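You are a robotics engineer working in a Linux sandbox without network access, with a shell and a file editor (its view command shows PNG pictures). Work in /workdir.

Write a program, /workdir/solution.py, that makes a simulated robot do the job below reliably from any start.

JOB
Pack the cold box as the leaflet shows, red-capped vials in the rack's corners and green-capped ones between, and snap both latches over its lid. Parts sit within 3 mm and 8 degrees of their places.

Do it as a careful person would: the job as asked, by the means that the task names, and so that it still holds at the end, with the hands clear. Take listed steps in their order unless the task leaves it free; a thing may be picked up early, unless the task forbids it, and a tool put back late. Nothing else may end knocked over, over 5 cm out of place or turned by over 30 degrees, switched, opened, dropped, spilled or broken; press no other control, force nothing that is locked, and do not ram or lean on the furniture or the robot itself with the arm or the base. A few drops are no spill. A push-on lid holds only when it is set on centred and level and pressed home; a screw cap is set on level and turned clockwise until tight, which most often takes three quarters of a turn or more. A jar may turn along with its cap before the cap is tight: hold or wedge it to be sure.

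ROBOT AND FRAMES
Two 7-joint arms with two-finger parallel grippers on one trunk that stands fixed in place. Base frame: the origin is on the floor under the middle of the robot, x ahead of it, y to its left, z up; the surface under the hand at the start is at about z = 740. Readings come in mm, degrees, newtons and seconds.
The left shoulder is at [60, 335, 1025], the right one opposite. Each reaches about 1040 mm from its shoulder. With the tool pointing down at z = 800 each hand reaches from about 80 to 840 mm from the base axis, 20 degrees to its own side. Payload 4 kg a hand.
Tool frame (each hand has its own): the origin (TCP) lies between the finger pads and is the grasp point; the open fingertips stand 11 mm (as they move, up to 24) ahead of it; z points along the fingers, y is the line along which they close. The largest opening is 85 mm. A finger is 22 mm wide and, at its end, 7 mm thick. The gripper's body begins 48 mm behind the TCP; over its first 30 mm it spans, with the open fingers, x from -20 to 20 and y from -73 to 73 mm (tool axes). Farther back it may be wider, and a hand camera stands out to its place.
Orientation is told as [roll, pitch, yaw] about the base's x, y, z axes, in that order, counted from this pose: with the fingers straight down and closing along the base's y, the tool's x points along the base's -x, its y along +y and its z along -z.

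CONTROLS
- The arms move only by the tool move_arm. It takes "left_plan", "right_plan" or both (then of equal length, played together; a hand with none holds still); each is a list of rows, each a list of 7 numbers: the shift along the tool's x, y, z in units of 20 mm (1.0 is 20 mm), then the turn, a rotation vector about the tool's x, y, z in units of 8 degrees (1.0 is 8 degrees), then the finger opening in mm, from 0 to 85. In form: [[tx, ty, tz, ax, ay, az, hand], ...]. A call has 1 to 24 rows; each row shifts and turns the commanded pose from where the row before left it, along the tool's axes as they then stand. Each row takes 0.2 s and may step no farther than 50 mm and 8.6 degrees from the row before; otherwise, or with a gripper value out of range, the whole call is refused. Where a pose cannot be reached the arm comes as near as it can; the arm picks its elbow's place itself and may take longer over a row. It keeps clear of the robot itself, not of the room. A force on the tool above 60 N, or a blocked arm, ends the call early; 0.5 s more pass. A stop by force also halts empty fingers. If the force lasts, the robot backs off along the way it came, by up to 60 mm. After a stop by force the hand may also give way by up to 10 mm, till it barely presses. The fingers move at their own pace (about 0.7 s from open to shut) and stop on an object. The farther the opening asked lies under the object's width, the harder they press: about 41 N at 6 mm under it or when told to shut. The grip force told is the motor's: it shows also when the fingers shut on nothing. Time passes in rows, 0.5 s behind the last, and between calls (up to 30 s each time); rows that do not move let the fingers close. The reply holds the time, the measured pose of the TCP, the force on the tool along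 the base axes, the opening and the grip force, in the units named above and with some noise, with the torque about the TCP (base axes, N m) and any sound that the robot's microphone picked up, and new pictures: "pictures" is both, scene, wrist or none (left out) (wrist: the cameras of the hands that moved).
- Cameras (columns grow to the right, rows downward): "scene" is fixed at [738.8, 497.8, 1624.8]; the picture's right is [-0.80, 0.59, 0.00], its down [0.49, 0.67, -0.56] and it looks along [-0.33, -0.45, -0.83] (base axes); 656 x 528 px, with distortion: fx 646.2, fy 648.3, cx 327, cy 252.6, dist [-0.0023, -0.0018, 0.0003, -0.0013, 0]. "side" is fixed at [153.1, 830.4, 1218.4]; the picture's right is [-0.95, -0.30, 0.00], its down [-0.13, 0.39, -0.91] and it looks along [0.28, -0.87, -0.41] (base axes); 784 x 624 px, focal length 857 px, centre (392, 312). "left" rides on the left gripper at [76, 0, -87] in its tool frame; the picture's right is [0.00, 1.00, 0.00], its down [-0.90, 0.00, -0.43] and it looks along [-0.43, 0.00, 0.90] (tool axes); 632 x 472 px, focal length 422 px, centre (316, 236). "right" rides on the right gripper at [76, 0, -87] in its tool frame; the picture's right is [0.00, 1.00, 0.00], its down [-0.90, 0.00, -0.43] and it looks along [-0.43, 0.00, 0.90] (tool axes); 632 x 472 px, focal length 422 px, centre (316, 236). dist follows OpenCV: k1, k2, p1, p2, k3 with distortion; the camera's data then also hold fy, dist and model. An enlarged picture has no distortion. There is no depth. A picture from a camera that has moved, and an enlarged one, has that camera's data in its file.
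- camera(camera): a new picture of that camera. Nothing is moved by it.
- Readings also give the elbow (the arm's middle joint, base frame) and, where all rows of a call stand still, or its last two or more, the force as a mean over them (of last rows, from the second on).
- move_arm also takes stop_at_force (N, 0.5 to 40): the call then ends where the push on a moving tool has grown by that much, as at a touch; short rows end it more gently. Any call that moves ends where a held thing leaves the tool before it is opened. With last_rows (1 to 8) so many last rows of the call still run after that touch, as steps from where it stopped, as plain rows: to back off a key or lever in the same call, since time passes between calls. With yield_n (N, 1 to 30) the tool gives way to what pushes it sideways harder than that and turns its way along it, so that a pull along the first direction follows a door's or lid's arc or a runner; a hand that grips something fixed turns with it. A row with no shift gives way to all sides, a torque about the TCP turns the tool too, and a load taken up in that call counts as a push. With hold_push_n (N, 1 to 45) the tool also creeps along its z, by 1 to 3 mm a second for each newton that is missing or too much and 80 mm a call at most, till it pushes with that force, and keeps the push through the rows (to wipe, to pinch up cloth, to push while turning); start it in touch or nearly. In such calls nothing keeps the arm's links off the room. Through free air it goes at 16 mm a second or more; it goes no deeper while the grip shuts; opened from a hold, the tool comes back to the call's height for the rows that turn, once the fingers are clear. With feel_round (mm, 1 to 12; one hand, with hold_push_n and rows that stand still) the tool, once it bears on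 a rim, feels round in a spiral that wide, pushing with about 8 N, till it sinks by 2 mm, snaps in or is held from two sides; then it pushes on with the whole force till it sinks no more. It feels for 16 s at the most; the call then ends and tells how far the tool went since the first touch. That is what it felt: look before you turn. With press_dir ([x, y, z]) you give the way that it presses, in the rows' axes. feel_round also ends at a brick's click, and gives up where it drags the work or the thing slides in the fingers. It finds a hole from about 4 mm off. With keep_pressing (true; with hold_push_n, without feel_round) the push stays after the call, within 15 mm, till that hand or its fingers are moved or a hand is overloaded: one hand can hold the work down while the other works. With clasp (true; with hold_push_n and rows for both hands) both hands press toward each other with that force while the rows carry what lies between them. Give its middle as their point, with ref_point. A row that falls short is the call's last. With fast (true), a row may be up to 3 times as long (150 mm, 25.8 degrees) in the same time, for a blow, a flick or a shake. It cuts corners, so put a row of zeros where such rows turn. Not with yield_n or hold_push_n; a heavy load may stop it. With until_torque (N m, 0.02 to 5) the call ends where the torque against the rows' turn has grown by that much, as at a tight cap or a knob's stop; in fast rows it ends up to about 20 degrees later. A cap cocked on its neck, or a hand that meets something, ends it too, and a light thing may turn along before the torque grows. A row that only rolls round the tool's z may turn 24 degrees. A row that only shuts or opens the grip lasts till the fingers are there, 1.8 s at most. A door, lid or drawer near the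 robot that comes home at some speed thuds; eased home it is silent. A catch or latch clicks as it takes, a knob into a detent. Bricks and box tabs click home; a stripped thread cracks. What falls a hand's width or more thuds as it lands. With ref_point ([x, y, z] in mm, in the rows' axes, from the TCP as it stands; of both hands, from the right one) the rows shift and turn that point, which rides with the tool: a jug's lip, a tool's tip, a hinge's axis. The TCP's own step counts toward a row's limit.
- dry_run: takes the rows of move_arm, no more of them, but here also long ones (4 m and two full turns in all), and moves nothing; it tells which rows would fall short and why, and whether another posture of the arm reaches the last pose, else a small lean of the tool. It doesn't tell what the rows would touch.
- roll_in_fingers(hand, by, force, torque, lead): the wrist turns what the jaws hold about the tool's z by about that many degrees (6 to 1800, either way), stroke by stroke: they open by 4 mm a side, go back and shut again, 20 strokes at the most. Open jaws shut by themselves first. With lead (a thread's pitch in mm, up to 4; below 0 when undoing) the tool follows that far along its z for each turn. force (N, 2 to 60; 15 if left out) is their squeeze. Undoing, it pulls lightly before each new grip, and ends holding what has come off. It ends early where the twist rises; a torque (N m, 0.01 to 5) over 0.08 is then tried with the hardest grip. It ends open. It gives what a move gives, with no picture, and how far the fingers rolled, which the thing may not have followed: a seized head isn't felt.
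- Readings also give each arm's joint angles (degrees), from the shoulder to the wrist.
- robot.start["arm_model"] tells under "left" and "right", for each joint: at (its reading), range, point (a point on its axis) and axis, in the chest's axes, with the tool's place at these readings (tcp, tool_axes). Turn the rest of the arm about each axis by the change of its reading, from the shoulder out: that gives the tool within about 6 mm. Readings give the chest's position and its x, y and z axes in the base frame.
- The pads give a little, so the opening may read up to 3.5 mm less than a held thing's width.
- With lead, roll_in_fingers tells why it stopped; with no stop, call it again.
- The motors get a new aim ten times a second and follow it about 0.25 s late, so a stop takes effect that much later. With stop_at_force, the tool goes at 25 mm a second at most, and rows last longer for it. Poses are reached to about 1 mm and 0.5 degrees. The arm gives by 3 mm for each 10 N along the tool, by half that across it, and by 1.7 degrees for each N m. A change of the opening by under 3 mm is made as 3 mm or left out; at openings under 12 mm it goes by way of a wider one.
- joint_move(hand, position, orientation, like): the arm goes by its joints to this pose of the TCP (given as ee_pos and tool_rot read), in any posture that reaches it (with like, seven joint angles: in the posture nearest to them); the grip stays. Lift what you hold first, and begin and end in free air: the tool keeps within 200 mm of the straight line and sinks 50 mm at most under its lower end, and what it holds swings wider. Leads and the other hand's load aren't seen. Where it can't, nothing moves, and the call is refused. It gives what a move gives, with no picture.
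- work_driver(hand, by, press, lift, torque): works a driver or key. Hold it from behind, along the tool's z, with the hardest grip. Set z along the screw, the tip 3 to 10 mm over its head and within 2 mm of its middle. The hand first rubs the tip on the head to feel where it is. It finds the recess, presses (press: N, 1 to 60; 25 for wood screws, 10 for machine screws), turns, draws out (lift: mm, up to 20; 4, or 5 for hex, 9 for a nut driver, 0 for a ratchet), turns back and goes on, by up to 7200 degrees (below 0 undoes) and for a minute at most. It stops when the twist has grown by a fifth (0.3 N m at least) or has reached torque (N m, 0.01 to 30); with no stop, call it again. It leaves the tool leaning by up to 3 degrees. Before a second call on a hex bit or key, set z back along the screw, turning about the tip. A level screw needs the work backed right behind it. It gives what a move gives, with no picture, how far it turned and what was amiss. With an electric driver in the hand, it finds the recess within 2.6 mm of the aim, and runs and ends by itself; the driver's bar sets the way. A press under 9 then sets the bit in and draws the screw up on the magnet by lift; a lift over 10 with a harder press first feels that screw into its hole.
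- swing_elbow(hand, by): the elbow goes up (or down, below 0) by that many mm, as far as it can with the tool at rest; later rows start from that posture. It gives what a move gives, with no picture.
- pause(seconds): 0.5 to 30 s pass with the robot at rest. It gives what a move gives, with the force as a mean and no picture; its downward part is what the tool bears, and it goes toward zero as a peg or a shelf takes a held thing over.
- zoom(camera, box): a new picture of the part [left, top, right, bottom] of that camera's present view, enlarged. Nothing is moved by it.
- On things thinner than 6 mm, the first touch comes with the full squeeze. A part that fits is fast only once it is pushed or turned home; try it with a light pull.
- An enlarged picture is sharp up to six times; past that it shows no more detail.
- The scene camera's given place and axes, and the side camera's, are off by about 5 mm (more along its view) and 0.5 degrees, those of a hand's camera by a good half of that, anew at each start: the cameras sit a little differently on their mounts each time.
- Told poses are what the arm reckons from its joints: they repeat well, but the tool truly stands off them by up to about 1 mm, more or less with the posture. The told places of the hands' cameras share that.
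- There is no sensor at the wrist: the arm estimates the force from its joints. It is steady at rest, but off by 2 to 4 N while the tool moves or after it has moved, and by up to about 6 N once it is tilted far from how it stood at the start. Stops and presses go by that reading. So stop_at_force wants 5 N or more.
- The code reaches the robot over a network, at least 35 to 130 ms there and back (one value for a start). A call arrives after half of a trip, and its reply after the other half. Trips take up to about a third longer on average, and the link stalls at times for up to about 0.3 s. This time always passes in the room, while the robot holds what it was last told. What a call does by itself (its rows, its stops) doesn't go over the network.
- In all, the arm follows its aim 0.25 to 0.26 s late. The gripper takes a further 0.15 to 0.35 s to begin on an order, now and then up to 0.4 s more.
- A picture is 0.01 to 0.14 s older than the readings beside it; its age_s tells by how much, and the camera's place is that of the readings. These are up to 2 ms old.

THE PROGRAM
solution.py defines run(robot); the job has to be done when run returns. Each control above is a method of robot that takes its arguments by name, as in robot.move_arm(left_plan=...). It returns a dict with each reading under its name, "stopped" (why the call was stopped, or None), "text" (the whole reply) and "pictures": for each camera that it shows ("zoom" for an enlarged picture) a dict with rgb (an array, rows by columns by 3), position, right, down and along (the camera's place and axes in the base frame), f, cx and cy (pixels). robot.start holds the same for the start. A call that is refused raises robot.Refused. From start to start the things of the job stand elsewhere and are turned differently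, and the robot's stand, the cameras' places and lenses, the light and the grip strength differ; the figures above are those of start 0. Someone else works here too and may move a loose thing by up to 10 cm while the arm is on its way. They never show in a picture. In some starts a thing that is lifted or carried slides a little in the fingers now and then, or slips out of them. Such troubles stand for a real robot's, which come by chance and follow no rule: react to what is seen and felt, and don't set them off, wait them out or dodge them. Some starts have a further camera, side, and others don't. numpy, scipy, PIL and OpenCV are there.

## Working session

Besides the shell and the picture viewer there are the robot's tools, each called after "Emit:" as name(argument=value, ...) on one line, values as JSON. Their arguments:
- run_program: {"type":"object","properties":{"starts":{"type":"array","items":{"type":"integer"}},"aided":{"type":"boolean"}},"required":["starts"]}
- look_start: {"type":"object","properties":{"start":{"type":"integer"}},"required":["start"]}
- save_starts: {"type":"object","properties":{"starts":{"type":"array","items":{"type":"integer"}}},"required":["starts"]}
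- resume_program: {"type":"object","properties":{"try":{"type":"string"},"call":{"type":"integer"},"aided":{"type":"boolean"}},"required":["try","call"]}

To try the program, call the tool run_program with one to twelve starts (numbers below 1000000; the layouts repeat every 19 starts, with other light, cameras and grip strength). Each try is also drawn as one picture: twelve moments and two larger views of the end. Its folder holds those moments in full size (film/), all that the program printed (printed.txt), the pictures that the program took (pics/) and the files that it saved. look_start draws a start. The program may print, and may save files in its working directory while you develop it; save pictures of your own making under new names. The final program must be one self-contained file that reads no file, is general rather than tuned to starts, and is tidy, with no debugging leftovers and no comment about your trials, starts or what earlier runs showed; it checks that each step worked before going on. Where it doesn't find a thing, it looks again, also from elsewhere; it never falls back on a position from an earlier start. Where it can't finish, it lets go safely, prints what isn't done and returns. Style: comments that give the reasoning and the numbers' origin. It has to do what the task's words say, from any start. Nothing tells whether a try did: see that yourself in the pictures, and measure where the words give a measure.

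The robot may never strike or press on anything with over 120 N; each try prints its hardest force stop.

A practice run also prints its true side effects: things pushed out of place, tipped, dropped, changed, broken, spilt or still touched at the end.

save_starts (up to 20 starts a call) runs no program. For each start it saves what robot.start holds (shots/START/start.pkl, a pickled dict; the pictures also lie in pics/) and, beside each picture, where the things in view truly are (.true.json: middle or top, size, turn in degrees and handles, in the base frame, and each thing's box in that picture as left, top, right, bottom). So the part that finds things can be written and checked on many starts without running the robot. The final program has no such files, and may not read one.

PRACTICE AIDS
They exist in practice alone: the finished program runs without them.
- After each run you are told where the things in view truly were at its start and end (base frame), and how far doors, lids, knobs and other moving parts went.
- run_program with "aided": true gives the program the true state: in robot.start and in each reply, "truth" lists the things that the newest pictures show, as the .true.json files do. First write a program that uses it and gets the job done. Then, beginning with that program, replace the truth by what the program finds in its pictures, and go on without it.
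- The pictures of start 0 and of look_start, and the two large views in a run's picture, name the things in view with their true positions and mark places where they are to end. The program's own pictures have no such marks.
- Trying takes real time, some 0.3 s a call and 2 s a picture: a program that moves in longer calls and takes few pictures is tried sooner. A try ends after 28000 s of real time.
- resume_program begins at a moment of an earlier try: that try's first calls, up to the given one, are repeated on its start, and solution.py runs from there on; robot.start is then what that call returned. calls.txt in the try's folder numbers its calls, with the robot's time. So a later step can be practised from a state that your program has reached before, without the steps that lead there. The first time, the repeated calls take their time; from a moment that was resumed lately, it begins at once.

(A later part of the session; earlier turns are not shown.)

```bash
cd /workdir && wc -l src/* dev/*.py && cat src/a_geometry.py src/b_parts.py
```

```text
   175 src/a_geometry.py
   164 src/b_parts.py
   228 src/c_vision.py
   166 src/d_arm.py
   453 src/e_job.py
    28 src/z_debug.py
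    33 dev/base.py
    28 dev/cal0.py
    28 dev/cols.py
    30 dev/fit_pack.py
    27 dev/fit_vial.py
    14 dev/kin.py
    10 dev/lib.py
    49 dev/meas.py
    16 dev/mont.py
    63 dev/p_grasp.py
    81 dev/p_search.py
     5 dev/scenes.py
    12 dev/t_cal.py
     8 dev/t_grasp.py
    12 dev/t_kin.py
    12 dev/t_load.py
     9 dev/t_placed.py
    14 dev/t_prof.py
    25 dev/t_search.py
     9 dev/test_box.py
    31 dev/test_det.py
    22 dev/tri.py
    48 dev/vis.py
    38 dev/x_latch.py
    13 dev/x_latch2.py
    44 dev/x_mess.py
    12 dev/x_prof.py
  1907 total
"""Pack the cold box in the leaflet's order, then snap both latches over its lid.

Order: four coolant packs along the walls, the rack, red-capped vials in its corners,
green-capped ones between, the inner cover, the logger in the cover's ring, the lid.

The gaps are 0.5 to 1.3 mm a side, less than the hand cameras' mounting error. So each
arm first calibrates its camera on the box's rim, and then works from its own pictures:
a part's known outline is fitted to the edges seen, on the table, in the fingers and in
the box. Lengths are in mm and angles in degrees; poses are 4 x 4 matrices. The parts'
sizes were measured from calibrated pictures, the gripper's from its data and its profile.
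"""
import math
from collections import namedtuple

import cv2
import numpy as np
from scipy.ndimage import map_coordinates
from scipy.optimize import least_squares
from scipy.spatial.transform import Rotation


class Trouble(Exception):
    """A step did not work; the text says why."""


# ---------------------------------------------------------------- poses

X, Y, Z = np.eye(3)
FINGERS_DOWN = np.diag([-1.0, 1.0, -1.0, 1.0])
inv = np.linalg.inv
norm = np.linalg.norm


def shift(x=0.0, y=0.0, z=0.0):
    pose = np.eye(4)
    pose[:3, 3] = x, y, z
    return pose


def turn(axis, angle=1.0):
    pose = np.eye(4)
    pose[:3, :3] = Rotation.from_rotvec(np.multiply(axis, angle), degrees=True).as_matrix()
    return pose


def twist(six):
    """The pose for a shift (first three numbers) and a rotation vector (last three); or many."""
    six = np.asarray(six, float)
    pose = np.zeros(six.shape[:-1] + (4, 4))
    pose[..., :3, :3] = Rotation.from_rotvec(np.radians(six[..., 3:])).as_matrix()
    pose[..., :3, 3], pose[..., 3, 3] = six[..., :3], 1
    return pose


def untwist(pose):
    return np.r_[pose[:3, 3], Rotation.from_matrix(pose[:3, :3]).as_rotvec(degrees=True)]


def apply(pose, points):
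    """The points, given in the pose's frame, in the outer one; with many poses, a row for each."""
    origin = pose[:3, 3] if pose.ndim == 2 else pose[:, None, :3, 3]
    return np.asarray(points, float) @ pose[..., :3, :3].swapaxes(-1, -2) + origin


def unit(vectors):
    return vectors / np.maximum(norm(vectors, axis=-1, keepdims=True), 1e-9)


def wrap(angle, period=360.0):
    return (angle + period / 2) % period - period / 2


def yaw_of(pose):
    """Heading by the y axis, which stays level when a hand leans."""
    return math.degrees(math.atan2(-pose[0, 1], pose[1, 1]))


def tilt_of(pose):
    return math.degrees(math.acos(np.clip(pose[2, 2], -1, 1)))


def apart(a, b):
    """The level distance between two poses."""
    return norm(a[:2, 3] - b[:2, 3])


def hand(yaw, lean=0.0):
    """Fingers down; with a positive lean the wrist tips away from the camera's side."""
    return turn(Z, yaw) @ turn(Y, lean) @ FINGERS_DOWN


def evolve(score, rows, spread, most=400, fewest=12, rounds=14, effort=4000):
    """Random search: the best rows each climb on their own, in steps that shrink to a tenth
    of `spread`, and the laggards drop out. Gives the rows left and their scores, best first."""
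    random = np.random.default_rng(0)
    marks = score(rows, 1.0)
    for scale, count in zip(np.geomspace(1, 0.1, rounds), np.geomspace(most, fewest, rounds).astype(int)):
        rows = rows[np.argsort(-marks)[:count]]
        steps = random.normal(size=(len(rows), min(50, effort // count), len(spread))) * spread * scale
        steps *= random.random(steps.shape) < 0.6
        steps[:, 0] = 0
        tries = rows[:, None] + steps
        marks = score(tries.reshape(-1, len(spread)), scale).reshape(len(rows), -1)
        rows, marks = tries[np.arange(len(rows)), marks.argmax(1)], marks.max(1)
    return rows[np.argsort(-marks)], -np.sort(-marks)


# A cuboid in the frame `pose`, its edges along z rounded by `radius`.
Block = namedtuple("Block", "pose low high radius")


def block(pose, x, y, z, radius=0.0):
    return Block(pose, *np.array([sorted(x), sorted(y), sorted(z)], float).T, radius)


def first_hit(eye, points, blocks):
    """Where the rays from the eye through the points first meet a block: 1 is at the point."""
    first = np.full(points.shape[:-1], np.inf)
    for pose, low, high, _ in blocks:
        start = apply(inv(pose), eye)
        way = (points - eye) @ pose[:3, :3] + 1e-9
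        a, b = (low - start) / way, (high - start) / way
        enter, leave = np.minimum(a, b).max(-1), np.maximum(a, b).min(-1)
        first = np.where((enter < leave) & (leave > 0), np.minimum(first, enter), first)
    return first


def hidden(eye, points, blocks):
    return first_hit(eye, points, blocks) < 1


def gap(points, blocks):
    """How far each point stays from the nearest block; inside one, below zero."""
    least = np.full(points.shape[:-1], np.inf)
    for pose, low, high, radius in blocks:
        local = apply(shift(*-(low + high) / 2) @ inv(pose), points)
        x, y, z = (abs(local[..., k]) - half for k, half in enumerate((high - low) / 2 - (radius, radius, 0)))
        level = np.hypot(np.maximum(x, 0), np.maximum(y, 0)) + np.minimum(np.maximum(x, y), 0) - radius
        least = np.minimum(least, np.maximum(level, z))
    return least


# ---------------------------------------------------------------- the gripper's shape

def fingertip(opening):
    """How far the tips stand ahead of the TCP: 11 mm when open, on links of 57.5 mm."""
    return math.sqrt(57.5 ** 2 - (opening / 2 - 5.7) ** 2) - 33


def finger_blocks(tool, opening, margin=0.0):
    """Pad, its backing and the knuckle of both fingers."""
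    half, tip = opening / 2, fingertip(opening)
    return [block(tool, (-wide - margin, wide + margin),
                  (side * (half - margin), side * (half + thick + margin)),
                  (tip - upper, tip - lower + margin))
            for side in (-1, 1)
            for wide, thick, lower, upper in ((11, 7.5, 0, 38), (8, 14, 6, 38), (14.5, 32, 38, 60))]


def gripper_points(opening):
    """Points along the edges of everything that rides on the wrist, in the tool frame."""
    half, tip = opening / 2, fingertip(opening)
    # Each ridge is a chain of corners, mirrored in y, with so many points from one to the next.
    pad = [(11, half, tip - 38), (11, half, tip), (11, half + 7.5, tip), (11, half + 7.5, tip - 38)]
    finger = [(8, half + 14, tip - 7), (8, half + 14, tip - 36), (9, half + 33, tip - 43),
              (9, 55 + opening / 5, -48), (9, 62 + opening / 8, -70), (9, 62 + opening / 8, -88)]
    knuckle = [(14, half + 28, tip - 43), (14, half, tip - 38), (19, 0, -48), (19, 30, -48)]
    ridges = [(np.multiply(ridge, (side, 1, 1)), 4) for ridge in (pad, finger, knuckle) for side in (-1, 1)]
    ridges += [([(11, y, tip), (-11, y, tip)], 4) for y in (half, half + 7.5)]
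    ridges += [([(95, 18, -78), (-58, 18, -78)], 8),                        # camera and counterweight
               ([(20, 48, -125), (95, 48, -125), (95, 0, -200)], 3)]        # the wrist's sensor head
    ridges += [([(47 * math.cos(a), 47 * math.sin(a), z) for z in (-90, -360)], 6) for a in np.radians([20, 90, 160])]
    points = np.vstack([np.vstack([*np.linspace(ridge[:-1], ridge[1:], count, endpoint=False), ridge[-1]])
                        for ridge, count in ridges])
    return np.vstack([points, points * (1, -1, 1)])

# ---------------------------------------------------------------- the parts

# Samples, `along` apart, of an edge between two faces. A rounded edge has them on the rounding's
# axis. With `crease` it is seen whenever the first face is, otherwise only as a silhouette.
# `channel` names the picture that falls off outward across it ("any": any change of colour).
Edge = namedtuple("Edge", "points along face other radius crease channel")


def line(start, end, face, other, radius=0.0, crease=False, channel="any"):
    start, end = np.array(start, float), np.array(end, float)
    count = int(np.clip(norm(end - start) / 3, 8, 24))
    points = np.linspace(start, end, count)
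    return Edge(points, (end - start) / count, face, other, radius, crease, channel)


def circle(size, z, face=Z, radius=0.0, crease=False, channel="any", centre=(0, 0), count=36):
    angles = np.arange(count) * 2 * math.pi / count
    out = np.c_[np.cos(angles), np.sin(angles), np.zeros(count)]
    points = out * (size - radius) + (*centre, z) - face * radius
    return Edge(points, np.cross(Z, out) * angles[1] * size, face, out, radius, crease, channel)


def stripe(size, low, high, channel):
    """Both edges of a coloured band round an upright cylinder."""
    rings = circle(size, low, -Z), circle(size, high, Z)
    return [Edge(ring.points, ring.along, ring.other, ring.face, 0.0, True, channel) for ring in rings]


def rectangle(half_x, half_y, z, face=Z, radius=0.0, crease=False, channel="any"):
    inner = np.array([half_x - radius, half_y - radius, 0])
    middle = Z * z - face * radius
    return [line(middle + (out - 0.94 * np.cross(Z, out)) * inner,
                 middle + (out + 0.94 * np.cross(Z, out)) * inner, face, out, radius, crease, channel)
            for out in (X, Y, -X, -Y)]


def uprights(half_x, half_y, low, high, radius, channel="any"):
    """The four upright edges of a block; with the radius at its full size, a cylinder's wall."""
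    feet = [(sx * X * (half_x - radius) + sy * Y * (half_y - radius), sx * X, sy * Y)
            for sx in (-1, 1) for sy in (-1, 1)]
    return [line(foot + Z * low, foot + Z * high, a, b, radius, False, channel) for foot, a, b in feet]


def merged(edges):
    """The same edges, joined into one for each channel, with a row for each sample."""
    def column(group, k):
        return np.concatenate([np.broadcast_to(edge[k], (len(edge.points), 3 if k < 4 else 1)) for edge in group])

    groups = {edge.channel: [other for other in edges if other.channel == edge.channel] for edge in edges}
    return [Edge(*(column(group, k) for k in range(6)), channel) for channel, group in groups.items()]


def outline(edge, eye):
    """An edge as seen from the eye (or eyes): its points, the way outward, and which of them show."""
    ray = unit(edge.points - eye)
    first, second = (np.sum(face * ray, -1, keepdims=True) < 0 for face in (edge.face, edge.other))
    out = unit(np.cross(edge.along, ray))
    out = np.where(edge.crease, edge.other, out * np.sign(np.sum(out * (edge.face + edge.other), -1, keepdims=True)))
    return edge.points + edge.radius * out, out, np.where(edge.crease, first, first != second)[..., 0]


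class Kind:
    """A kind of part. Its frame has the origin in the middle of its underside, z up.

    solids:  upright prisms (half x, half y, corner radius, top) that together enclose it;
             the last one is what the fingers hold
    period:  the turn after which it looks the same (0: round)
    edges:   its outline; `stem_hides` if the last solid can stand in front of it
    pattern: (channel, height, on, off): seen from above at that height, the channel is high
             where on(x, y) holds and low where off(x, y) does
    tips:    how high above its underside the fingertips come when they hold it
    """

    def __init__(self, name, solids, period, edges, pattern, tips=0.0, stem_hides=False, count=1):
        self.name, self.solids, self.period, self.edges = name, solids, period, merged(edges)
        self.pattern, self.tips, self.stem_hides, self.count = pattern, tips, stem_hides, count
        self.height = max(solid[3] for solid in solids)
        self.width = 2 * solids[-1][0]
        self.size = max(math.hypot(hx - r, hy - r) + r for hx, hy, r, _ in solids)

    def blocks(self, pose, margin=1.0):
        return [block(pose, (-hx - margin, hx + margin), (-hy - margin, hy + margin), (0, top + margin), r)
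                for hx, hy, r, top in self.solids]


def band(inner, outer):
    return lambda x, y: (np.hypot(x, y) >= inner) & (np.hypot(x, y) <= outer)


def frame(inner, outer, longer=0.0):
    def inside(x, y):
        reach = np.maximum(abs(x), abs(y) - longer)
        return (reach >= inner) & (reach <= outer)
    return inside


# The box, in its own frame (x away from the robot, latches at +y and -y).
RIM = 115.0          # top of the blue shell
LINER = 113.2        # top of the white liner
FLOOR = 16.0
GUIDES = 57.0        # top of the ribs that part the packs' slots from the rack's place
POSTS = 87.0         # top of the corner posts, which carry the inner cover
SLOT = 53.5          # from the middle to a pack's slot, between rib (43) and wall (64)
# The rack, and the cover's ring.
RACK_TOP = 19.0
HOLE_FLOOR = 4.0
PITCH = 25.0
HOLES = [(i * PITCH, j * PITCH) for i in (-1, 0, 1) for j in (-1, 0, 1) if i or j]
PLATE = 4.0
RING_TOP = 12.5
PLUG = 5.0           # the lid's underside reaches this far into the box
# A latch, as (outward, up) from the middle of the box's underside. Open, it hangs 125 degrees
# from upright, and the thumb lip on its back is its lowest point, 46 degrees below the hinge.
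HINGE = np.array([87.0, 88.5])
LIP = 48.5           # from the hinge to that lip


def from_holes(x, y):
    return np.min([np.hypot(x - a, y - b) for a, b in HOLES], axis=0)


def vial(colour):
    return Kind(colour + "-capped vial", [(8, 8, 8, 30), (7.5, 7.5, 7.5, 38)], 0,
                [circle(7.5, 38, Z, 0.7, channel=colour), circle(7.5, 35.1, -Z, channel=colour)],
                (colour + " mask", 37, band(0, 6), band(10.5, 14)), tips=30, count=4)


BOX = Kind("cold box", [(17, 140, 0, 80), (22, 110, 0, 94), (83, 83, 0, RIM)], 90,
           rectangle(65.55, 65.55, LINER, crease=True, channel="bright"),
           ("blue mask", LINER, frame(68, 80), frame(48, 62)))
PACK = Kind("coolant pack", [(9.5, 41, 0, 56.2), (7.4, 7.4, 7.4, 68)], 180,
            rectangle(9.5, 41, 56.2, Z, 4.2) + uprights(9.5, 41, 8, 51, 4.2) + rectangle(9.5, 41, 0, -Z, 4.2)
            + [circle(7.4, 68, Z, 1, count=24)],
            ("pale", 55, frame(0, 7, 31.5), frame(12, 17, 31.5)), tips=58.5, stem_hides=True, count=4)
PACK_BODY = np.array([(0, y, z) for y in (-34, -26, -18, 18, 26, 34) for z in (15, 35, 54)], float)
RACK = Kind("vial rack", [(39.5, 39.5, 0, RACK_TOP), (7.8, 7.8, 7.8, 64)], 90,
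            [circle(8.55, RACK_TOP, crease=True, channel="dark", centre=hole, count=24) for hole in HOLES]
            + rectangle(39.6, 39.6, RACK_TOP, crease=True, channel="bright"),
            ("white", RACK_TOP, lambda x, y: frame(9, 37)(x, y) & (from_holes(x, y) > 10.5),
             lambda x, y: from_holes(x, y) < 7), tips=51, stem_hides=True)
RED, GREEN = vial("red"), vial("green")
# The label's band tells a vial's tilt, but shows well only in an enlarged picture.
CLOSE_UP = {kind: merged(kind.edges + stripe(8.05, 4, 7, kind.edges[0].channel)) for kind in (RED, GREEN)}
COVER = Kind("inner cover", [(63, 63, 0, PLATE), (27, 27, 27, RING_TOP)], 90,
             [circle(23.6, RING_TOP, crease=True, channel="dark", count=48),
              circle(27, RING_TOP, crease=True, channel="bright", count=48)]
             + rectangle(62.9, 62.9, PLATE, crease=True),
             ("white", RING_TOP, band(24.2, 26.4), lambda x, y: band(20, 22.6)(x, y) | band(28, 30)(x, y)),
             tips=5.5)
LOGGER = Kind("temperature logger", [(23, 23, 23, 16)], 0,
              [circle(23, 16, Z, 1.5, channel="yellow", count=72),
               circle(23, 0, -Z, 1.0, channel="yellow", count=72)],
              ("yellow mask", 12, band(16, 20), band(29, 34)), tips=10)
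LID = Kind("lid", [(83, 83, 0, 23), (19, 19, 19, 45)], 90,
           [circle(19, 45, Z, 2, channel="blue", count=48)] + rectangle(83, 83, 23, Z, 3)
           + rectangle(83, 83, PLUG, -Z, 3),
           ("blue mask", 41, band(0, 15), band(27, 45)), tips=30)
PARTS = (PACK, RACK, RED, GREEN, COVER, LOGGER, LID)
# The leaflet's stand, in the box's frame: it begins about 120 mm behind the middle and leans back.
LEAFLET = Kind("leaflet", [(200, 260, 0, 30), (165, 260, 0, 80), (130, 260, 0, 130), (95, 260, 0, 250)],
               0, [], None)
LEAFLET_AT = shift(330)
```

```bash
cd /workdir && cat src/c_vision.py
```

```text
# ---------------------------------------------------------------- seeing

def white_balance(rgb):
    """Gains that make the neutral things (table, liner, fingers) grey and the bright ones 0.8."""
    pixels = rgb[::3, ::3].reshape(-1, 3).astype(np.float32)
    gains = np.ones(3, np.float32)
    for limit in (0.3, 0.18, 0.1):
        top = (pixels * gains).max(1)
        neutral = (top - (pixels * gains).min(1) < limit * top) & (pixels.max(1) < 250) & (top > 25)
        if neutral.sum() > 50:
            gains = 1 / np.median(pixels[neutral] / pixels[neutral].mean(1, keepdims=True), axis=0)
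    return gains * 0.8 / np.percentile(pixels.mean(1), 92)


class View:
    """A picture with its camera's pose (x right, y down, z along) and what stands in its way."""

    # Hue range and least saturation of each colour after white balance. The mat's hue is 190.
    HUES = {"red": (-14, 14, 0.3), "green": (115, 168, 0.28), "yellow": (32, 58, 0.4),
            "blue": (207, 235, 0.42), "pale": (195, 212, 0.12)}

    def __init__(self, picture, pose, gains, tool=None, blocks=()):
        self.picture, self.pose, self.tool, self.blocks = picture, pose, tool, list(blocks)
        self.focal = np.array([picture["f"], picture.get("fy", picture["f"])])
        self.centre = np.array([picture["cx"], picture["cy"]]) - 0.5
        self.rgb = picture["rgb"].astype(np.float32) * np.float32(gains)
        self.channels = {}
        # The outlines are good to about half a plain pixel, so enlarged pictures count in coarser ones.
        self.coarse = max(1.0, picture["f"] / 860)
        self.gains = gains  #DBG

    @property
    def eye(self):
        return self.pose[:3, 3]

    def project(self, points):
        local = (points - self.eye) @ self.pose[:3, :3]
        return local[..., :2] / np.maximum(local[..., 2:], 1.0) * self.focal + self.centre

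    def sees(self, points, blocks=(), border=2):
        pixels = self.project(points)
        inside = (pixels > border) & (pixels < np.array(self.rgb.shape[1::-1]) - 1 - border)
        return inside.all(-1) & ~hidden(self.eye, points, self.blocks + list(blocks))

    def channel(self, name):
        if name not in self.channels:
            self.channels[name] = np.asarray(self.make_channel(name), np.float32)
        return self.channels[name]

    def make_channel(self, name):
        red, green, blue = self.rgb.transpose(2, 0, 1)
        if name == "hsv":
            return cv2.cvtColor(cv2.GaussianBlur(self.rgb, (0, 0), 0.7), cv2.COLOR_RGB2HSV)
        if name.endswith(" mask"):
            low, high, least = self.HUES[name.split()[0]]
            hue, saturation, value = self.channel("hsv").transpose(2, 0, 1)
            return ((hue - low) % 360 <= high - low) & (saturation > least) & (value > 0.15)
        if name == "icy":
            # The packs' light blue, which glare turns into cyan or white.
            return np.maximum(self.channel("pale mask"), self.picture["rgb"][..., 2] >= 248)
        if name == "pale":
            # A pack's top is the brightest such thing there is; other bright things count less.
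            return blue * (0.6 + 0.4 * self.channel("icy"))
        if name == "white":
            return np.log(np.maximum(self.rgb.min(2), 0.1))
        grey = 0.3 * red + 0.59 * green + 0.11 * blue
        return {"bright": grey, "dark": -grey, "red": red - np.maximum(green, blue),
                "green": green - np.maximum(red, blue), "yellow": (red + green) / 2 - blue, "blue": blue - red}[name]

    def find_edges(self, points, along, out, channel, reach):
        """Search `reach` pixels to each side of the points for the edge. Gives the edge's
        pixels, the direction across it, and whether there was one."""
        pixels = self.project(points)
        tangent = unit(self.project(points + 0.1 * along) - pixels)
        across = tangent[:, ::-1] * (-1, 1)
        across *= np.sign(np.sum(across * (self.project(points + 0.1 * out) - pixels), 1))[:, None]
        steps = np.arange(-reach - 1.25, reach + 1.3, 0.25)
        grid = (pixels[:, None, None] + steps[:, None, None] * across[:, None, None]
                + np.array([-1, 0, 1])[:, None] * tangent[:, None, None])

        def fall(image):
            profile = map_coordinates(image, [grid[..., 1], grid[..., 0]], order=1, mode="nearest").mean(2)
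            return profile[:, :-6] - profile[:, 6:]

        if channel == "any":
            strength = np.sqrt(np.mean([fall(self.rgb[..., k]) ** 2 for k in range(3)], axis=0))
        else:
            strength = fall(self.channel(channel))
        steps, rows = steps[3:-3], np.arange(len(points))
        best = np.clip((strength * np.exp(-0.5 * (steps / (1.2 * reach)) ** 2)).argmax(1), 2, len(steps) - 3)
        for _ in range(2):
            best = np.clip(best + np.sign(strength[rows, best + 1] - strength[rows, best - 1]).astype(int)
                           * (np.maximum(strength[rows, best + 1], strength[rows, best - 1]) > strength[rows, best]),
                           2, len(steps) - 3)
        before, peak, after = (strength[rows, best + k] for k in (-2, 0, 2))
        offset = steps[best] + 0.25 * (before - after) / np.minimum(before - 2 * peak + after, -1e-6)
        # Steps under 0.025 of white are grain.
        found = (peak > 0.025) & (peak >= before) & (peak >= after)
        return pixels + offset[:, None] * across, across, found


Sighting = namedtuple("Sighting", "view points pixels across found")


def sight(view, kind, pose, reach, blocks=(), edges=None):
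    """Where the picture has the edges that the part would show at this pose; points in its frame."""
    eye = apply(inv(pose), view.eye)
    stem = kind.blocks(pose)[-1:] if kind.stem_hides else []
    parts = []
    for edge in edges or kind.edges:
        points, out, shown = outline(edge, eye)
        world, on_stem = apply(pose, points), points[:, 2] > kind.solids[0][3] + 0.5
        shown &= view.sees(world, blocks) & (on_stem | ~hidden(view.eye, world, stem))
        along, out = unit(edge.along[shown]) @ pose[:3, :3].T, out[shown] @ pose[:3, :3].T
        parts.append((points[shown], *view.find_edges(world[shown], along, out, edge.channel, reach * view.coarse)))
    return Sighting(view, *(np.concatenate(column) for column in zip(*parts)))


def misses(sightings, pose):
    """In pixels, how far each edge that was found lies from the part's outline."""
    return np.concatenate([np.sum((s.view.project(apply(pose, s.points)) - s.pixels) * s.across, 1)[s.found]
                           / s.view.coarse for s in sightings])


# quality: the share of the outline in view that has an edge within a pixel; seen: that many
# samples; doubt: how loosely they fix the level position, in mm for a pixel of noise.
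Fit = namedtuple("Fit", "pose quality seen doubt")


def fit(kind, pose, views, leeway, reaches=(6, 3, 2), pivot=None, blocks=(), edges=None):
    """Move the part's outline onto the edges in the views. `leeway` tells how far the given
    pose may be off: three shifts and three turns, in the frame `pivot` (else the part's)."""
    pivot = pose if pivot is None else pivot
    relative, leeway, change = inv(pivot) @ pose, np.array(leeway, float), np.zeros(6)

    def posed(six):
        return pivot @ twist(six) @ relative

    for reach in reaches:
        sightings = [sight(view, kind, posed(change), reach, blocks, edges) for view in views]
        for _ in range(4):
            miss = misses(sightings, posed(change))
            slopes = np.array([misses(sightings, posed(change + 0.01 * d)) - miss for d in np.eye(6)]).T
            slopes *= leeway / 0.01
            weights = 1 / (1 + (miss / (reach / 4)) ** 2)
            spread = inv(slopes.T @ (slopes * weights[:, None]) + np.eye(6))
            change -= leeway * (spread @ (slopes.T @ (miss * weights) + change / np.maximum(leeway, 1e-9)))
    seen = int(np.sum(abs(misses(sightings, posed(change))) < 1.0))
    result = Fit(posed(change), seen / max(1, sum(len(s.found) for s in sightings)), seen,
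                 norm((leeway * np.sqrt(np.diag(spread)))[:2]))
    DBG.fit(kind, result, sightings)  #DBG
    return result


def level_leeway(kind, far, height=0.0):
    """For a part that stands upright: it may be `far` mm off, and turned to match."""
    return far, far, height, 0, 0, (far * 57 / kind.size if kind.period else 0)


def candidates(view, kind, ground, centre, span, blocks=(), most=6):
    """Poses at which the part's pattern shows, best first, on the level `ground` near `centre`."""
    channel, height, on, off = kind.pattern
    cell = 2.5 if kind is BOX else 1.25
    steps = np.arange(-span, span, cell)
    xs, ys = np.meshgrid(centre[0] + steps, centre[1] + steps)
    grid = np.stack([xs, ys, np.full_like(xs, ground + height)], -1)
    pixels = view.project(grid).astype(np.float32)
    valid = cv2.resize(view.sees(grid[::4, ::4], blocks).astype(np.float32), xs.shape)
    flat = cv2.remap(view.channel(channel), pixels[..., 0], pixels[..., 1], cv2.INTER_LINEAR) * valid
    if channel.endswith("mask") and flat.sum() * cell ** 2 < 40:
        return []
    half = int(min(kind.size + 12, 46 if kind in (COVER, LID) else 115) / cell)
    kx, ky = np.meshgrid(*[np.arange(-half, half + 1) * cell] * 2)

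    def mean(region, yaw):
        c, s = math.cos(math.radians(yaw)), math.sin(math.radians(yaw))
        kernel = region(c * kx + s * ky, c * ky - s * kx).astype(np.float32)
        total, share = (cv2.filter2D(image, -1, kernel / kernel.sum(), borderType=cv2.BORDER_CONSTANT)
                        for image in (flat, valid))
        return np.where(share > 0.55, total / np.maximum(share, 0.55), np.nan)

    # The patterns of cover and lid are round; their turn is found from their sides afterwards.
    yaws = [0] if kind in (COVER, LID) or not kind.period else np.arange(-kind.period / 2, kind.period / 2, 7.5)
    scores = np.nan_to_num([mean(on, yaw) - mean(off, yaw) for yaw in yaws])
    score, found = scores.max(0), []
    while len(found) < most and score.max() > (0.4 if channel.endswith("mask") else 0.06):
        row, column = np.unravel_index(score.argmax(), score.shape)
        pose = shift(xs[row, column], ys[row, column], ground) @ turn(Z, yaws[scores[:, row, column].argmax()])
        found.append(square_up(view, kind, pose, blocks) if kind in (COVER, LID) else pose)
        score[np.hypot(xs - pose[0, 3], ys - pose[1, 3]) < max(18, 0.4 * kind.size)] = 0
    return found


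def square_up(view, kind, pose, blocks):
    """Turn a square part about its middle to where its sides meet the most edges."""
    half, _, _, top = kind.solids[0]
    sides = np.vstack([edge.points for edge in rectangle(half, half, top - 1)])
    poses = [pose @ turn(Z, yaw) for yaw in np.arange(-45, 45, 1.0)]
    points = np.array([apply(p, sides) for p in poses])
    pixels = view.project(points)
    smooth = cv2.GaussianBlur(view.rgb, (0, 0), 2)
    slope = np.sqrt(sum(cv2.Sobel(smooth, -1, *d) ** 2 for d in ((1, 0), (0, 1))).sum(2))
    values = map_coordinates(np.sqrt(slope), [pixels[..., 1], pixels[..., 0]], order=1)
    return poses[int((values * view.sees(points, blocks)).sum(1).argmax())]


def share_of(view, mask, points, blocks=()):
    """The share of the points in view that show a colour."""
    pixels = view.project(points)[view.sees(points, blocks)]
    return map_coordinates(view.channel(mask), pixels.T[::-1], order=1).sum() / max(1, len(pixels))


def detect(view, kind, ground, centre, span=260, blocks=(), doubt=2.0):
    """The parts of a kind that stand in view: patterns that their outline confirms, best first."""
    whole = sum(np.sum(edge.crease[:, 0] | (edge.face[:, 2] > 0)) for edge in kind.edges)
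    found = []
    for pose in candidates(view, kind, ground, centre, span, blocks, 2 * kind.count + 2):
        result = fit(kind, pose, [view], level_leeway(kind, 8, 6 if kind is BOX else 1.5), (7, 4, 2), blocks=blocks)
        if result.quality > 0.6 and result.seen > (0.6 if kind is BOX else 0.25) * whole and result.doubt < doubt and (
                kind is not PACK or share_of(view, "icy", apply(result.pose, PACK_BODY), blocks) > 0.3):
            found.append(result)
    distinct = []
    for result in sorted(found, key=lambda f: -f.quality):
        if all(apart(result.pose, other.pose) > 14 for other in distinct):
            distinct.append(result)
    return distinct[:kind.count]
```

```bash
cd /workdir && cat src/d_arm.py src/z_debug.py build.py
```

```text
# ---------------------------------------------------------------- one arm

# The hand camera's nominal place in the tool frame: 25.5 degrees off the fingers' direction.
NOMINAL_MOUNT = shift(76, 0, -87) @ turn(Y, -25.5) @ turn(Z, 90)


class Dropped(Trouble):
    """The fingers no longer hold the part."""


class Arm:
    def __init__(self, robot, name):
        self.robot, self.name = robot, name
        self.side = 1 if name == "left" else -1
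        self.shoulder = np.array([60, 335 * self.side, 1025.0])
        self.mount = NOMINAL_MOUNT
        self.gains = white_balance(robot.start["pictures"][name]["rgb"])
        self.box = None         # the box's pose as this arm reckons it; the arms differ by a mm or two
        self.order = 85.0       # the opening last asked for
        self.holding = None     # the kind of part in the fingers
        self.held = None        # its pose in the tool frame
        self.heard = []
        self.read(robot.start)

    @property
    def load(self):
        """The pose of the part in the fingers."""
        return self.pose @ self.held

    def read(self, reply):
        roll, pitch, yaw = reply[self.name + "_tool_rot"]
        self.pose = shift(*reply[self.name + "_ee_pos"]) @ turn(Z, yaw) @ turn(Y, pitch) @ turn(X, roll) @ FINGERS_DOWN
        self.opening = reply[self.name + "_opening"]
        self.elbow = np.array(reply[self.name + "_elbow"], float)
        self.joints = np.round(reply[self.name + "_joint angles"])  #DBG
        with open("joints.txt", "a") as f: print(reply["t"], self.name, *self.pose[:3, 3].round(), round(yaw_of(self.pose)), *self.elbow.round(), *self.joints, file=f)  #DBG
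        self.force = np.array(reply[self.name + "_contact_force"], float)
        DBG.t = reply["t"]  #DBG

    def to_wrist(self, pose):
        """From the shoulder to the wrist, which lies 310 mm behind the TCP."""
        return apply(pose, (0, 0, -310)) - self.shoulder

    def heading(self, pose):
        return math.degrees(math.atan2(*self.to_wrist(pose)[1::-1]))

    def yaw(self, pose):
        """The pose's yaw, counted without passing the last joint's stop. With the elbow up,
        that stop is where the camera's side faces the shoulder."""
        return self.heading(pose) + (yaw_of(pose) - self.heading(pose)) % 360

    def reaches(self, pose):
        """By the arm's model the wrist can be 243 to 735 mm from the shoulder."""
        return 255 < norm(self.to_wrist(pose)) < 725 and 20 < self.yaw(pose) - self.heading(pose) < 340

    def take_posture(self):
        """The arms start in various postures. Go up, and into the one with the elbow on top."""
        self.move(shift(z=1130 - self.pose[2, 3]) @ self.pose)
        try:
            self.read(self.robot.joint_move(hand=self.name, position=[470, 335 * self.side, 1130],
                                            orientation=[0, 0, 90 * self.side], like=[0, 15, 0, 75, 0, 90, 90]))
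        except self.robot.Refused as refusal:
            raise Trouble(f"the {self.name} arm could not take its posture: {refusal}")

    def raise_elbow(self):
        """The elbow drifts as the hand turns; far to the side it could meet the room."""
        sideways = (self.elbow - self.shoulder) @ unit(np.cross(Z, self.to_wrist(self.pose)))
        if abs(sideways) > 70:
            self.read(self.robot.swing_elbow(hand=self.name, by=200))
            DBG.log("elbow", self.name, round(sideways), round((self.elbow - self.shoulder) @ unit(np.cross(Z, self.to_wrist(self.pose)))), self.joints)  #DBG

    def between(self, start, goal, step):
        """Poses a row apart: a straight line, turning the way the wrist can go."""
        yaws = self.yaw(start), self.yaw(goal)
        first, last = (turn(Z, -yaw) @ shift(*-pose[:3, 3]) @ pose for yaw, pose in zip(yaws, (start, goal)))
        lean, way = untwist(inv(first) @ last)[3:], goal[:3, 3] - start[:3, 3]
        count = max(1, math.ceil(norm(way) / step), math.ceil((abs(yaws[1] - yaws[0]) + norm(lean)) / 8.2))
        return [shift(*(start[:3, 3] + way * t)) @ turn(Z, yaws[0] + (yaws[1] - yaws[0]) * t) @ first @ turn(lean, t)
                for t in np.arange(1, count + 1) / count]

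    def rows(self, poses):
        steps = [untwist(inv(a) @ b) for a, b in zip([self.pose] + poses, poses)]
        return [[*map(float, step / (20, 20, 20, 8, 8, 8)), float(self.order)] for step in steps]

    def send(self, rows, **options):
        reply = self.robot.move_arm(**{self.name + "_plan": rows}, **options)
        DBG.calls = getattr(DBG, "calls", 0) + 1  #DBG
        self.read(reply)
        if reply["stopped"] or "sound" in reply["text"] or "heard" in reply["text"]: DBG.log("STOP", reply["stopped"], [l for l in reply["text"].split("\n") if "sound" in l or "heard" in l], self.pose[:3, 3], self.force, self.opening)  #DBG
        self.heard += [line for line in reply["text"].split("\n") if line.startswith("heard")]
        if self.holding and self.opening < self.holding.width - 5:
            kind, self.holding = self.holding, None
            raise Dropped(f"the {kind.name} left the fingers")
        return reply

    def move(self, *goals, step=40.0, touch=None):
        """Go through the poses. With `touch` (N) a contact ends it; gives whether it got there."""
        poses = []
        for goal in goals:
            # The arm follows 0.25 s late; a row's rest keeps it from cutting a corner.
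            poses += poses[-1:] + self.between(poses[-1] if poses else self.pose, goal, step)
        for first in range(0, len(poses), 24):
            stopped = self.send(self.rows(poses[first:first + 24]), **({"stop_at_force": touch} if touch else {}))["stopped"]
            if stopped and self.holding:
                self.rest(3)    # if the part has left, the fingers need this long to show it
            if stopped and touch:
                return False
            if stopped:
                raise Trouble(f"the {self.name} arm was stopped: {stopped}")
        error = untwist(inv(self.pose) @ goals[-1])
        if not touch and (norm(error[:3]) > 8 or norm(error[3:]) > 4):
            error = untwist(inv(self.rest()) @ goals[-1])
            if norm(error[:3]) > 8 or norm(error[3:]) > 4:
                DBG.log("SHORT", error, goals[-1][:3, 3], self.joints)  #DBG
                raise Trouble(f"the {self.name} arm fell short of its aim")
        return True

    def rest(self, rows=1):
        self.send(self.rows([self.pose] * rows))
        return self.pose

    def grip(self, opening):
        self.order = opening
        self.rest()

    def travel(self, goal, clear):
        """Go to the goal, crossing over with the TCP no lower than `clear`."""
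        goals = [shift(z=max(0.0, clear - pose[2, 3])) @ pose for pose in (self.pose, goal)] + [goal]
        self.move(*[g for g, before in zip(goals, [self.pose] + goals) if g is goal or norm(g - before) > 0.01],
                  step=30 if self.holding else 45)
        self.raise_elbow()

    def settle(self, goal, point, tolerance=0.3):
        """Bring a point of the tool frame to where it would be at the goal. The joints stick
        and jump by about 0.5 mm, but the reading shows it, so correct until it is near enough."""
        for attempt in range(10):
            miss = apply(goal, point) - apply(self.pose, point)
            askew = norm(untwist(inv(self.pose) @ goal)[3:]) > 0.45 + 0.03 * attempt
            if norm(miss[:2]) < tolerance + 0.02 * attempt and abs(miss[2]) < 0.8 and not askew:
                break
            self.move(goal if askew else shift(*(0.8 * miss)) @ self.pose)
        DBG.log("settled", attempt, miss, untwist(inv(self.pose) @ goal)[3:])  #DBG

    def view_of(self, picture):
        return View(picture, self.pose @ self.mount, self.gains, self.pose, finger_blocks(self.pose, self.opening, 1.5))

    def look(self):
        """A picture after a row's rest, so that it agrees with the reading."""
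        return self.view_of(self.send(self.rows([self.pose]), pictures="wrist")["pictures"][self.name])

    def look_closer(self, view, points):
        """An enlarged picture of the points, from where the view was taken."""
        pixels, size = view.project(points), np.array(view.rgb.shape[1::-1])
        half = np.clip(np.max((pixels.max(0) - pixels.min(0)) / 2 / size), 0.085, 0.5) * size
        middle = np.clip((pixels.max(0) + pixels.min(0)) / 2, half, size - half)
        corners = [int(v) for v in np.r_[middle - half, middle + half]]
        DBG.calls += 1  #DBG
        return self.view_of(self.robot.zoom(camera=self.name, box=corners)["pictures"]["zoom"])

    def pose_to_see(self, point, yaw, lean, distance):
        """The pose that shows the point in the free part of the picture, above the fingers."""
        tool = hand(yaw, lean)
        ray = tool[:3, :3] @ (-0.3, 0, 0.954)
        return shift(*(point - distance * ray - apply(tool, NOMINAL_MOUNT[:3, 3]))) @ tool


class _Dbg:
    last = None
    n = 0
    def fit(self, kind, result, sightings): self.last = (kind, result, sightings)
    def draw(self, size=None):
        kind, result, sightings = self.last
        s = sightings[-1]; im = s.view.picture["rgb"]; uv = s.view.project(apply(result.pose, s.points))
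        if len(uv) == 0: return cv2.resize(im, (400, 400))
        c = (uv.min(0) + uv.max(0)) / 2; k = 200 / (abs(uv - c).max() * 1.25 + 12)
        im = cv2.warpAffine(im, np.array([[k, 0, 200 - k * c[0]], [0, k, 200 - k * c[1]]]), (400, 400), flags=cv2.INTER_CUBIC)
        good = s.found & (abs(np.sum((uv - s.pixels) * s.across, 1)) < s.view.coarse)
        for p, g in zip((uv - c) * k + 200, good):
            cv2.circle(im, (int(round(p[0])), int(round(p[1]))), 1, (0, 255, 0) if g else (255, 0, 255), -1)
        return im
    def snap(self, tag):
        im = self.draw(); self.n += 1
        cv2.putText(im, f"{self.n} {tag} q{self.last[1].quality:.2f}", (3, 14), 0, .5, (255, 255, 0), 1)
        cv2.imwrite(f"fit{self.n:03d}.jpg", im[..., ::-1])
    def keep(self, tag, view, **more):
        import pickle
        self.k = getattr(self, "k", 0) + 1
        pic = dict(view.picture); pic["rgb"] = cv2.imencode(".png", pic["rgb"])[1]
        pickle.dump(dict(pic=pic, pose=view.pose, tool=view.tool, blocks=[tuple(b) for b in view.blocks], gains=view.gains, **more), open(f"v{self.k:03d}_{tag}.pkl", "wb"))
    def log(self, *a):
        np.set_printoptions(precision=1, suppress=True, linewidth=200)
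        with open("log.txt", "a") as f: print(f"[{getattr(self, 'calls', 0)} {getattr(self, 't', 0):.0f}s]", *a, file=f)
DBG = _Dbg()
"""build.py [final] : join src/*.py into solution.py"""
import glob,sys,re
final='final' in sys.argv
text=''.join(open(f).read() for f in sorted(glob.glob('/workdir/src/[a-z]_*.py')) if not(final and 'debug' in f))
if final: text=''.join(l for l in text.splitlines(True) if '#DBG' not in l)
for extra in sys.argv[1:]:
    if extra.endswith('.py'): text+=open(extra).read()
compile(text,'solution.py','exec'); open('/workdir/solution.py','w').write(text)
```

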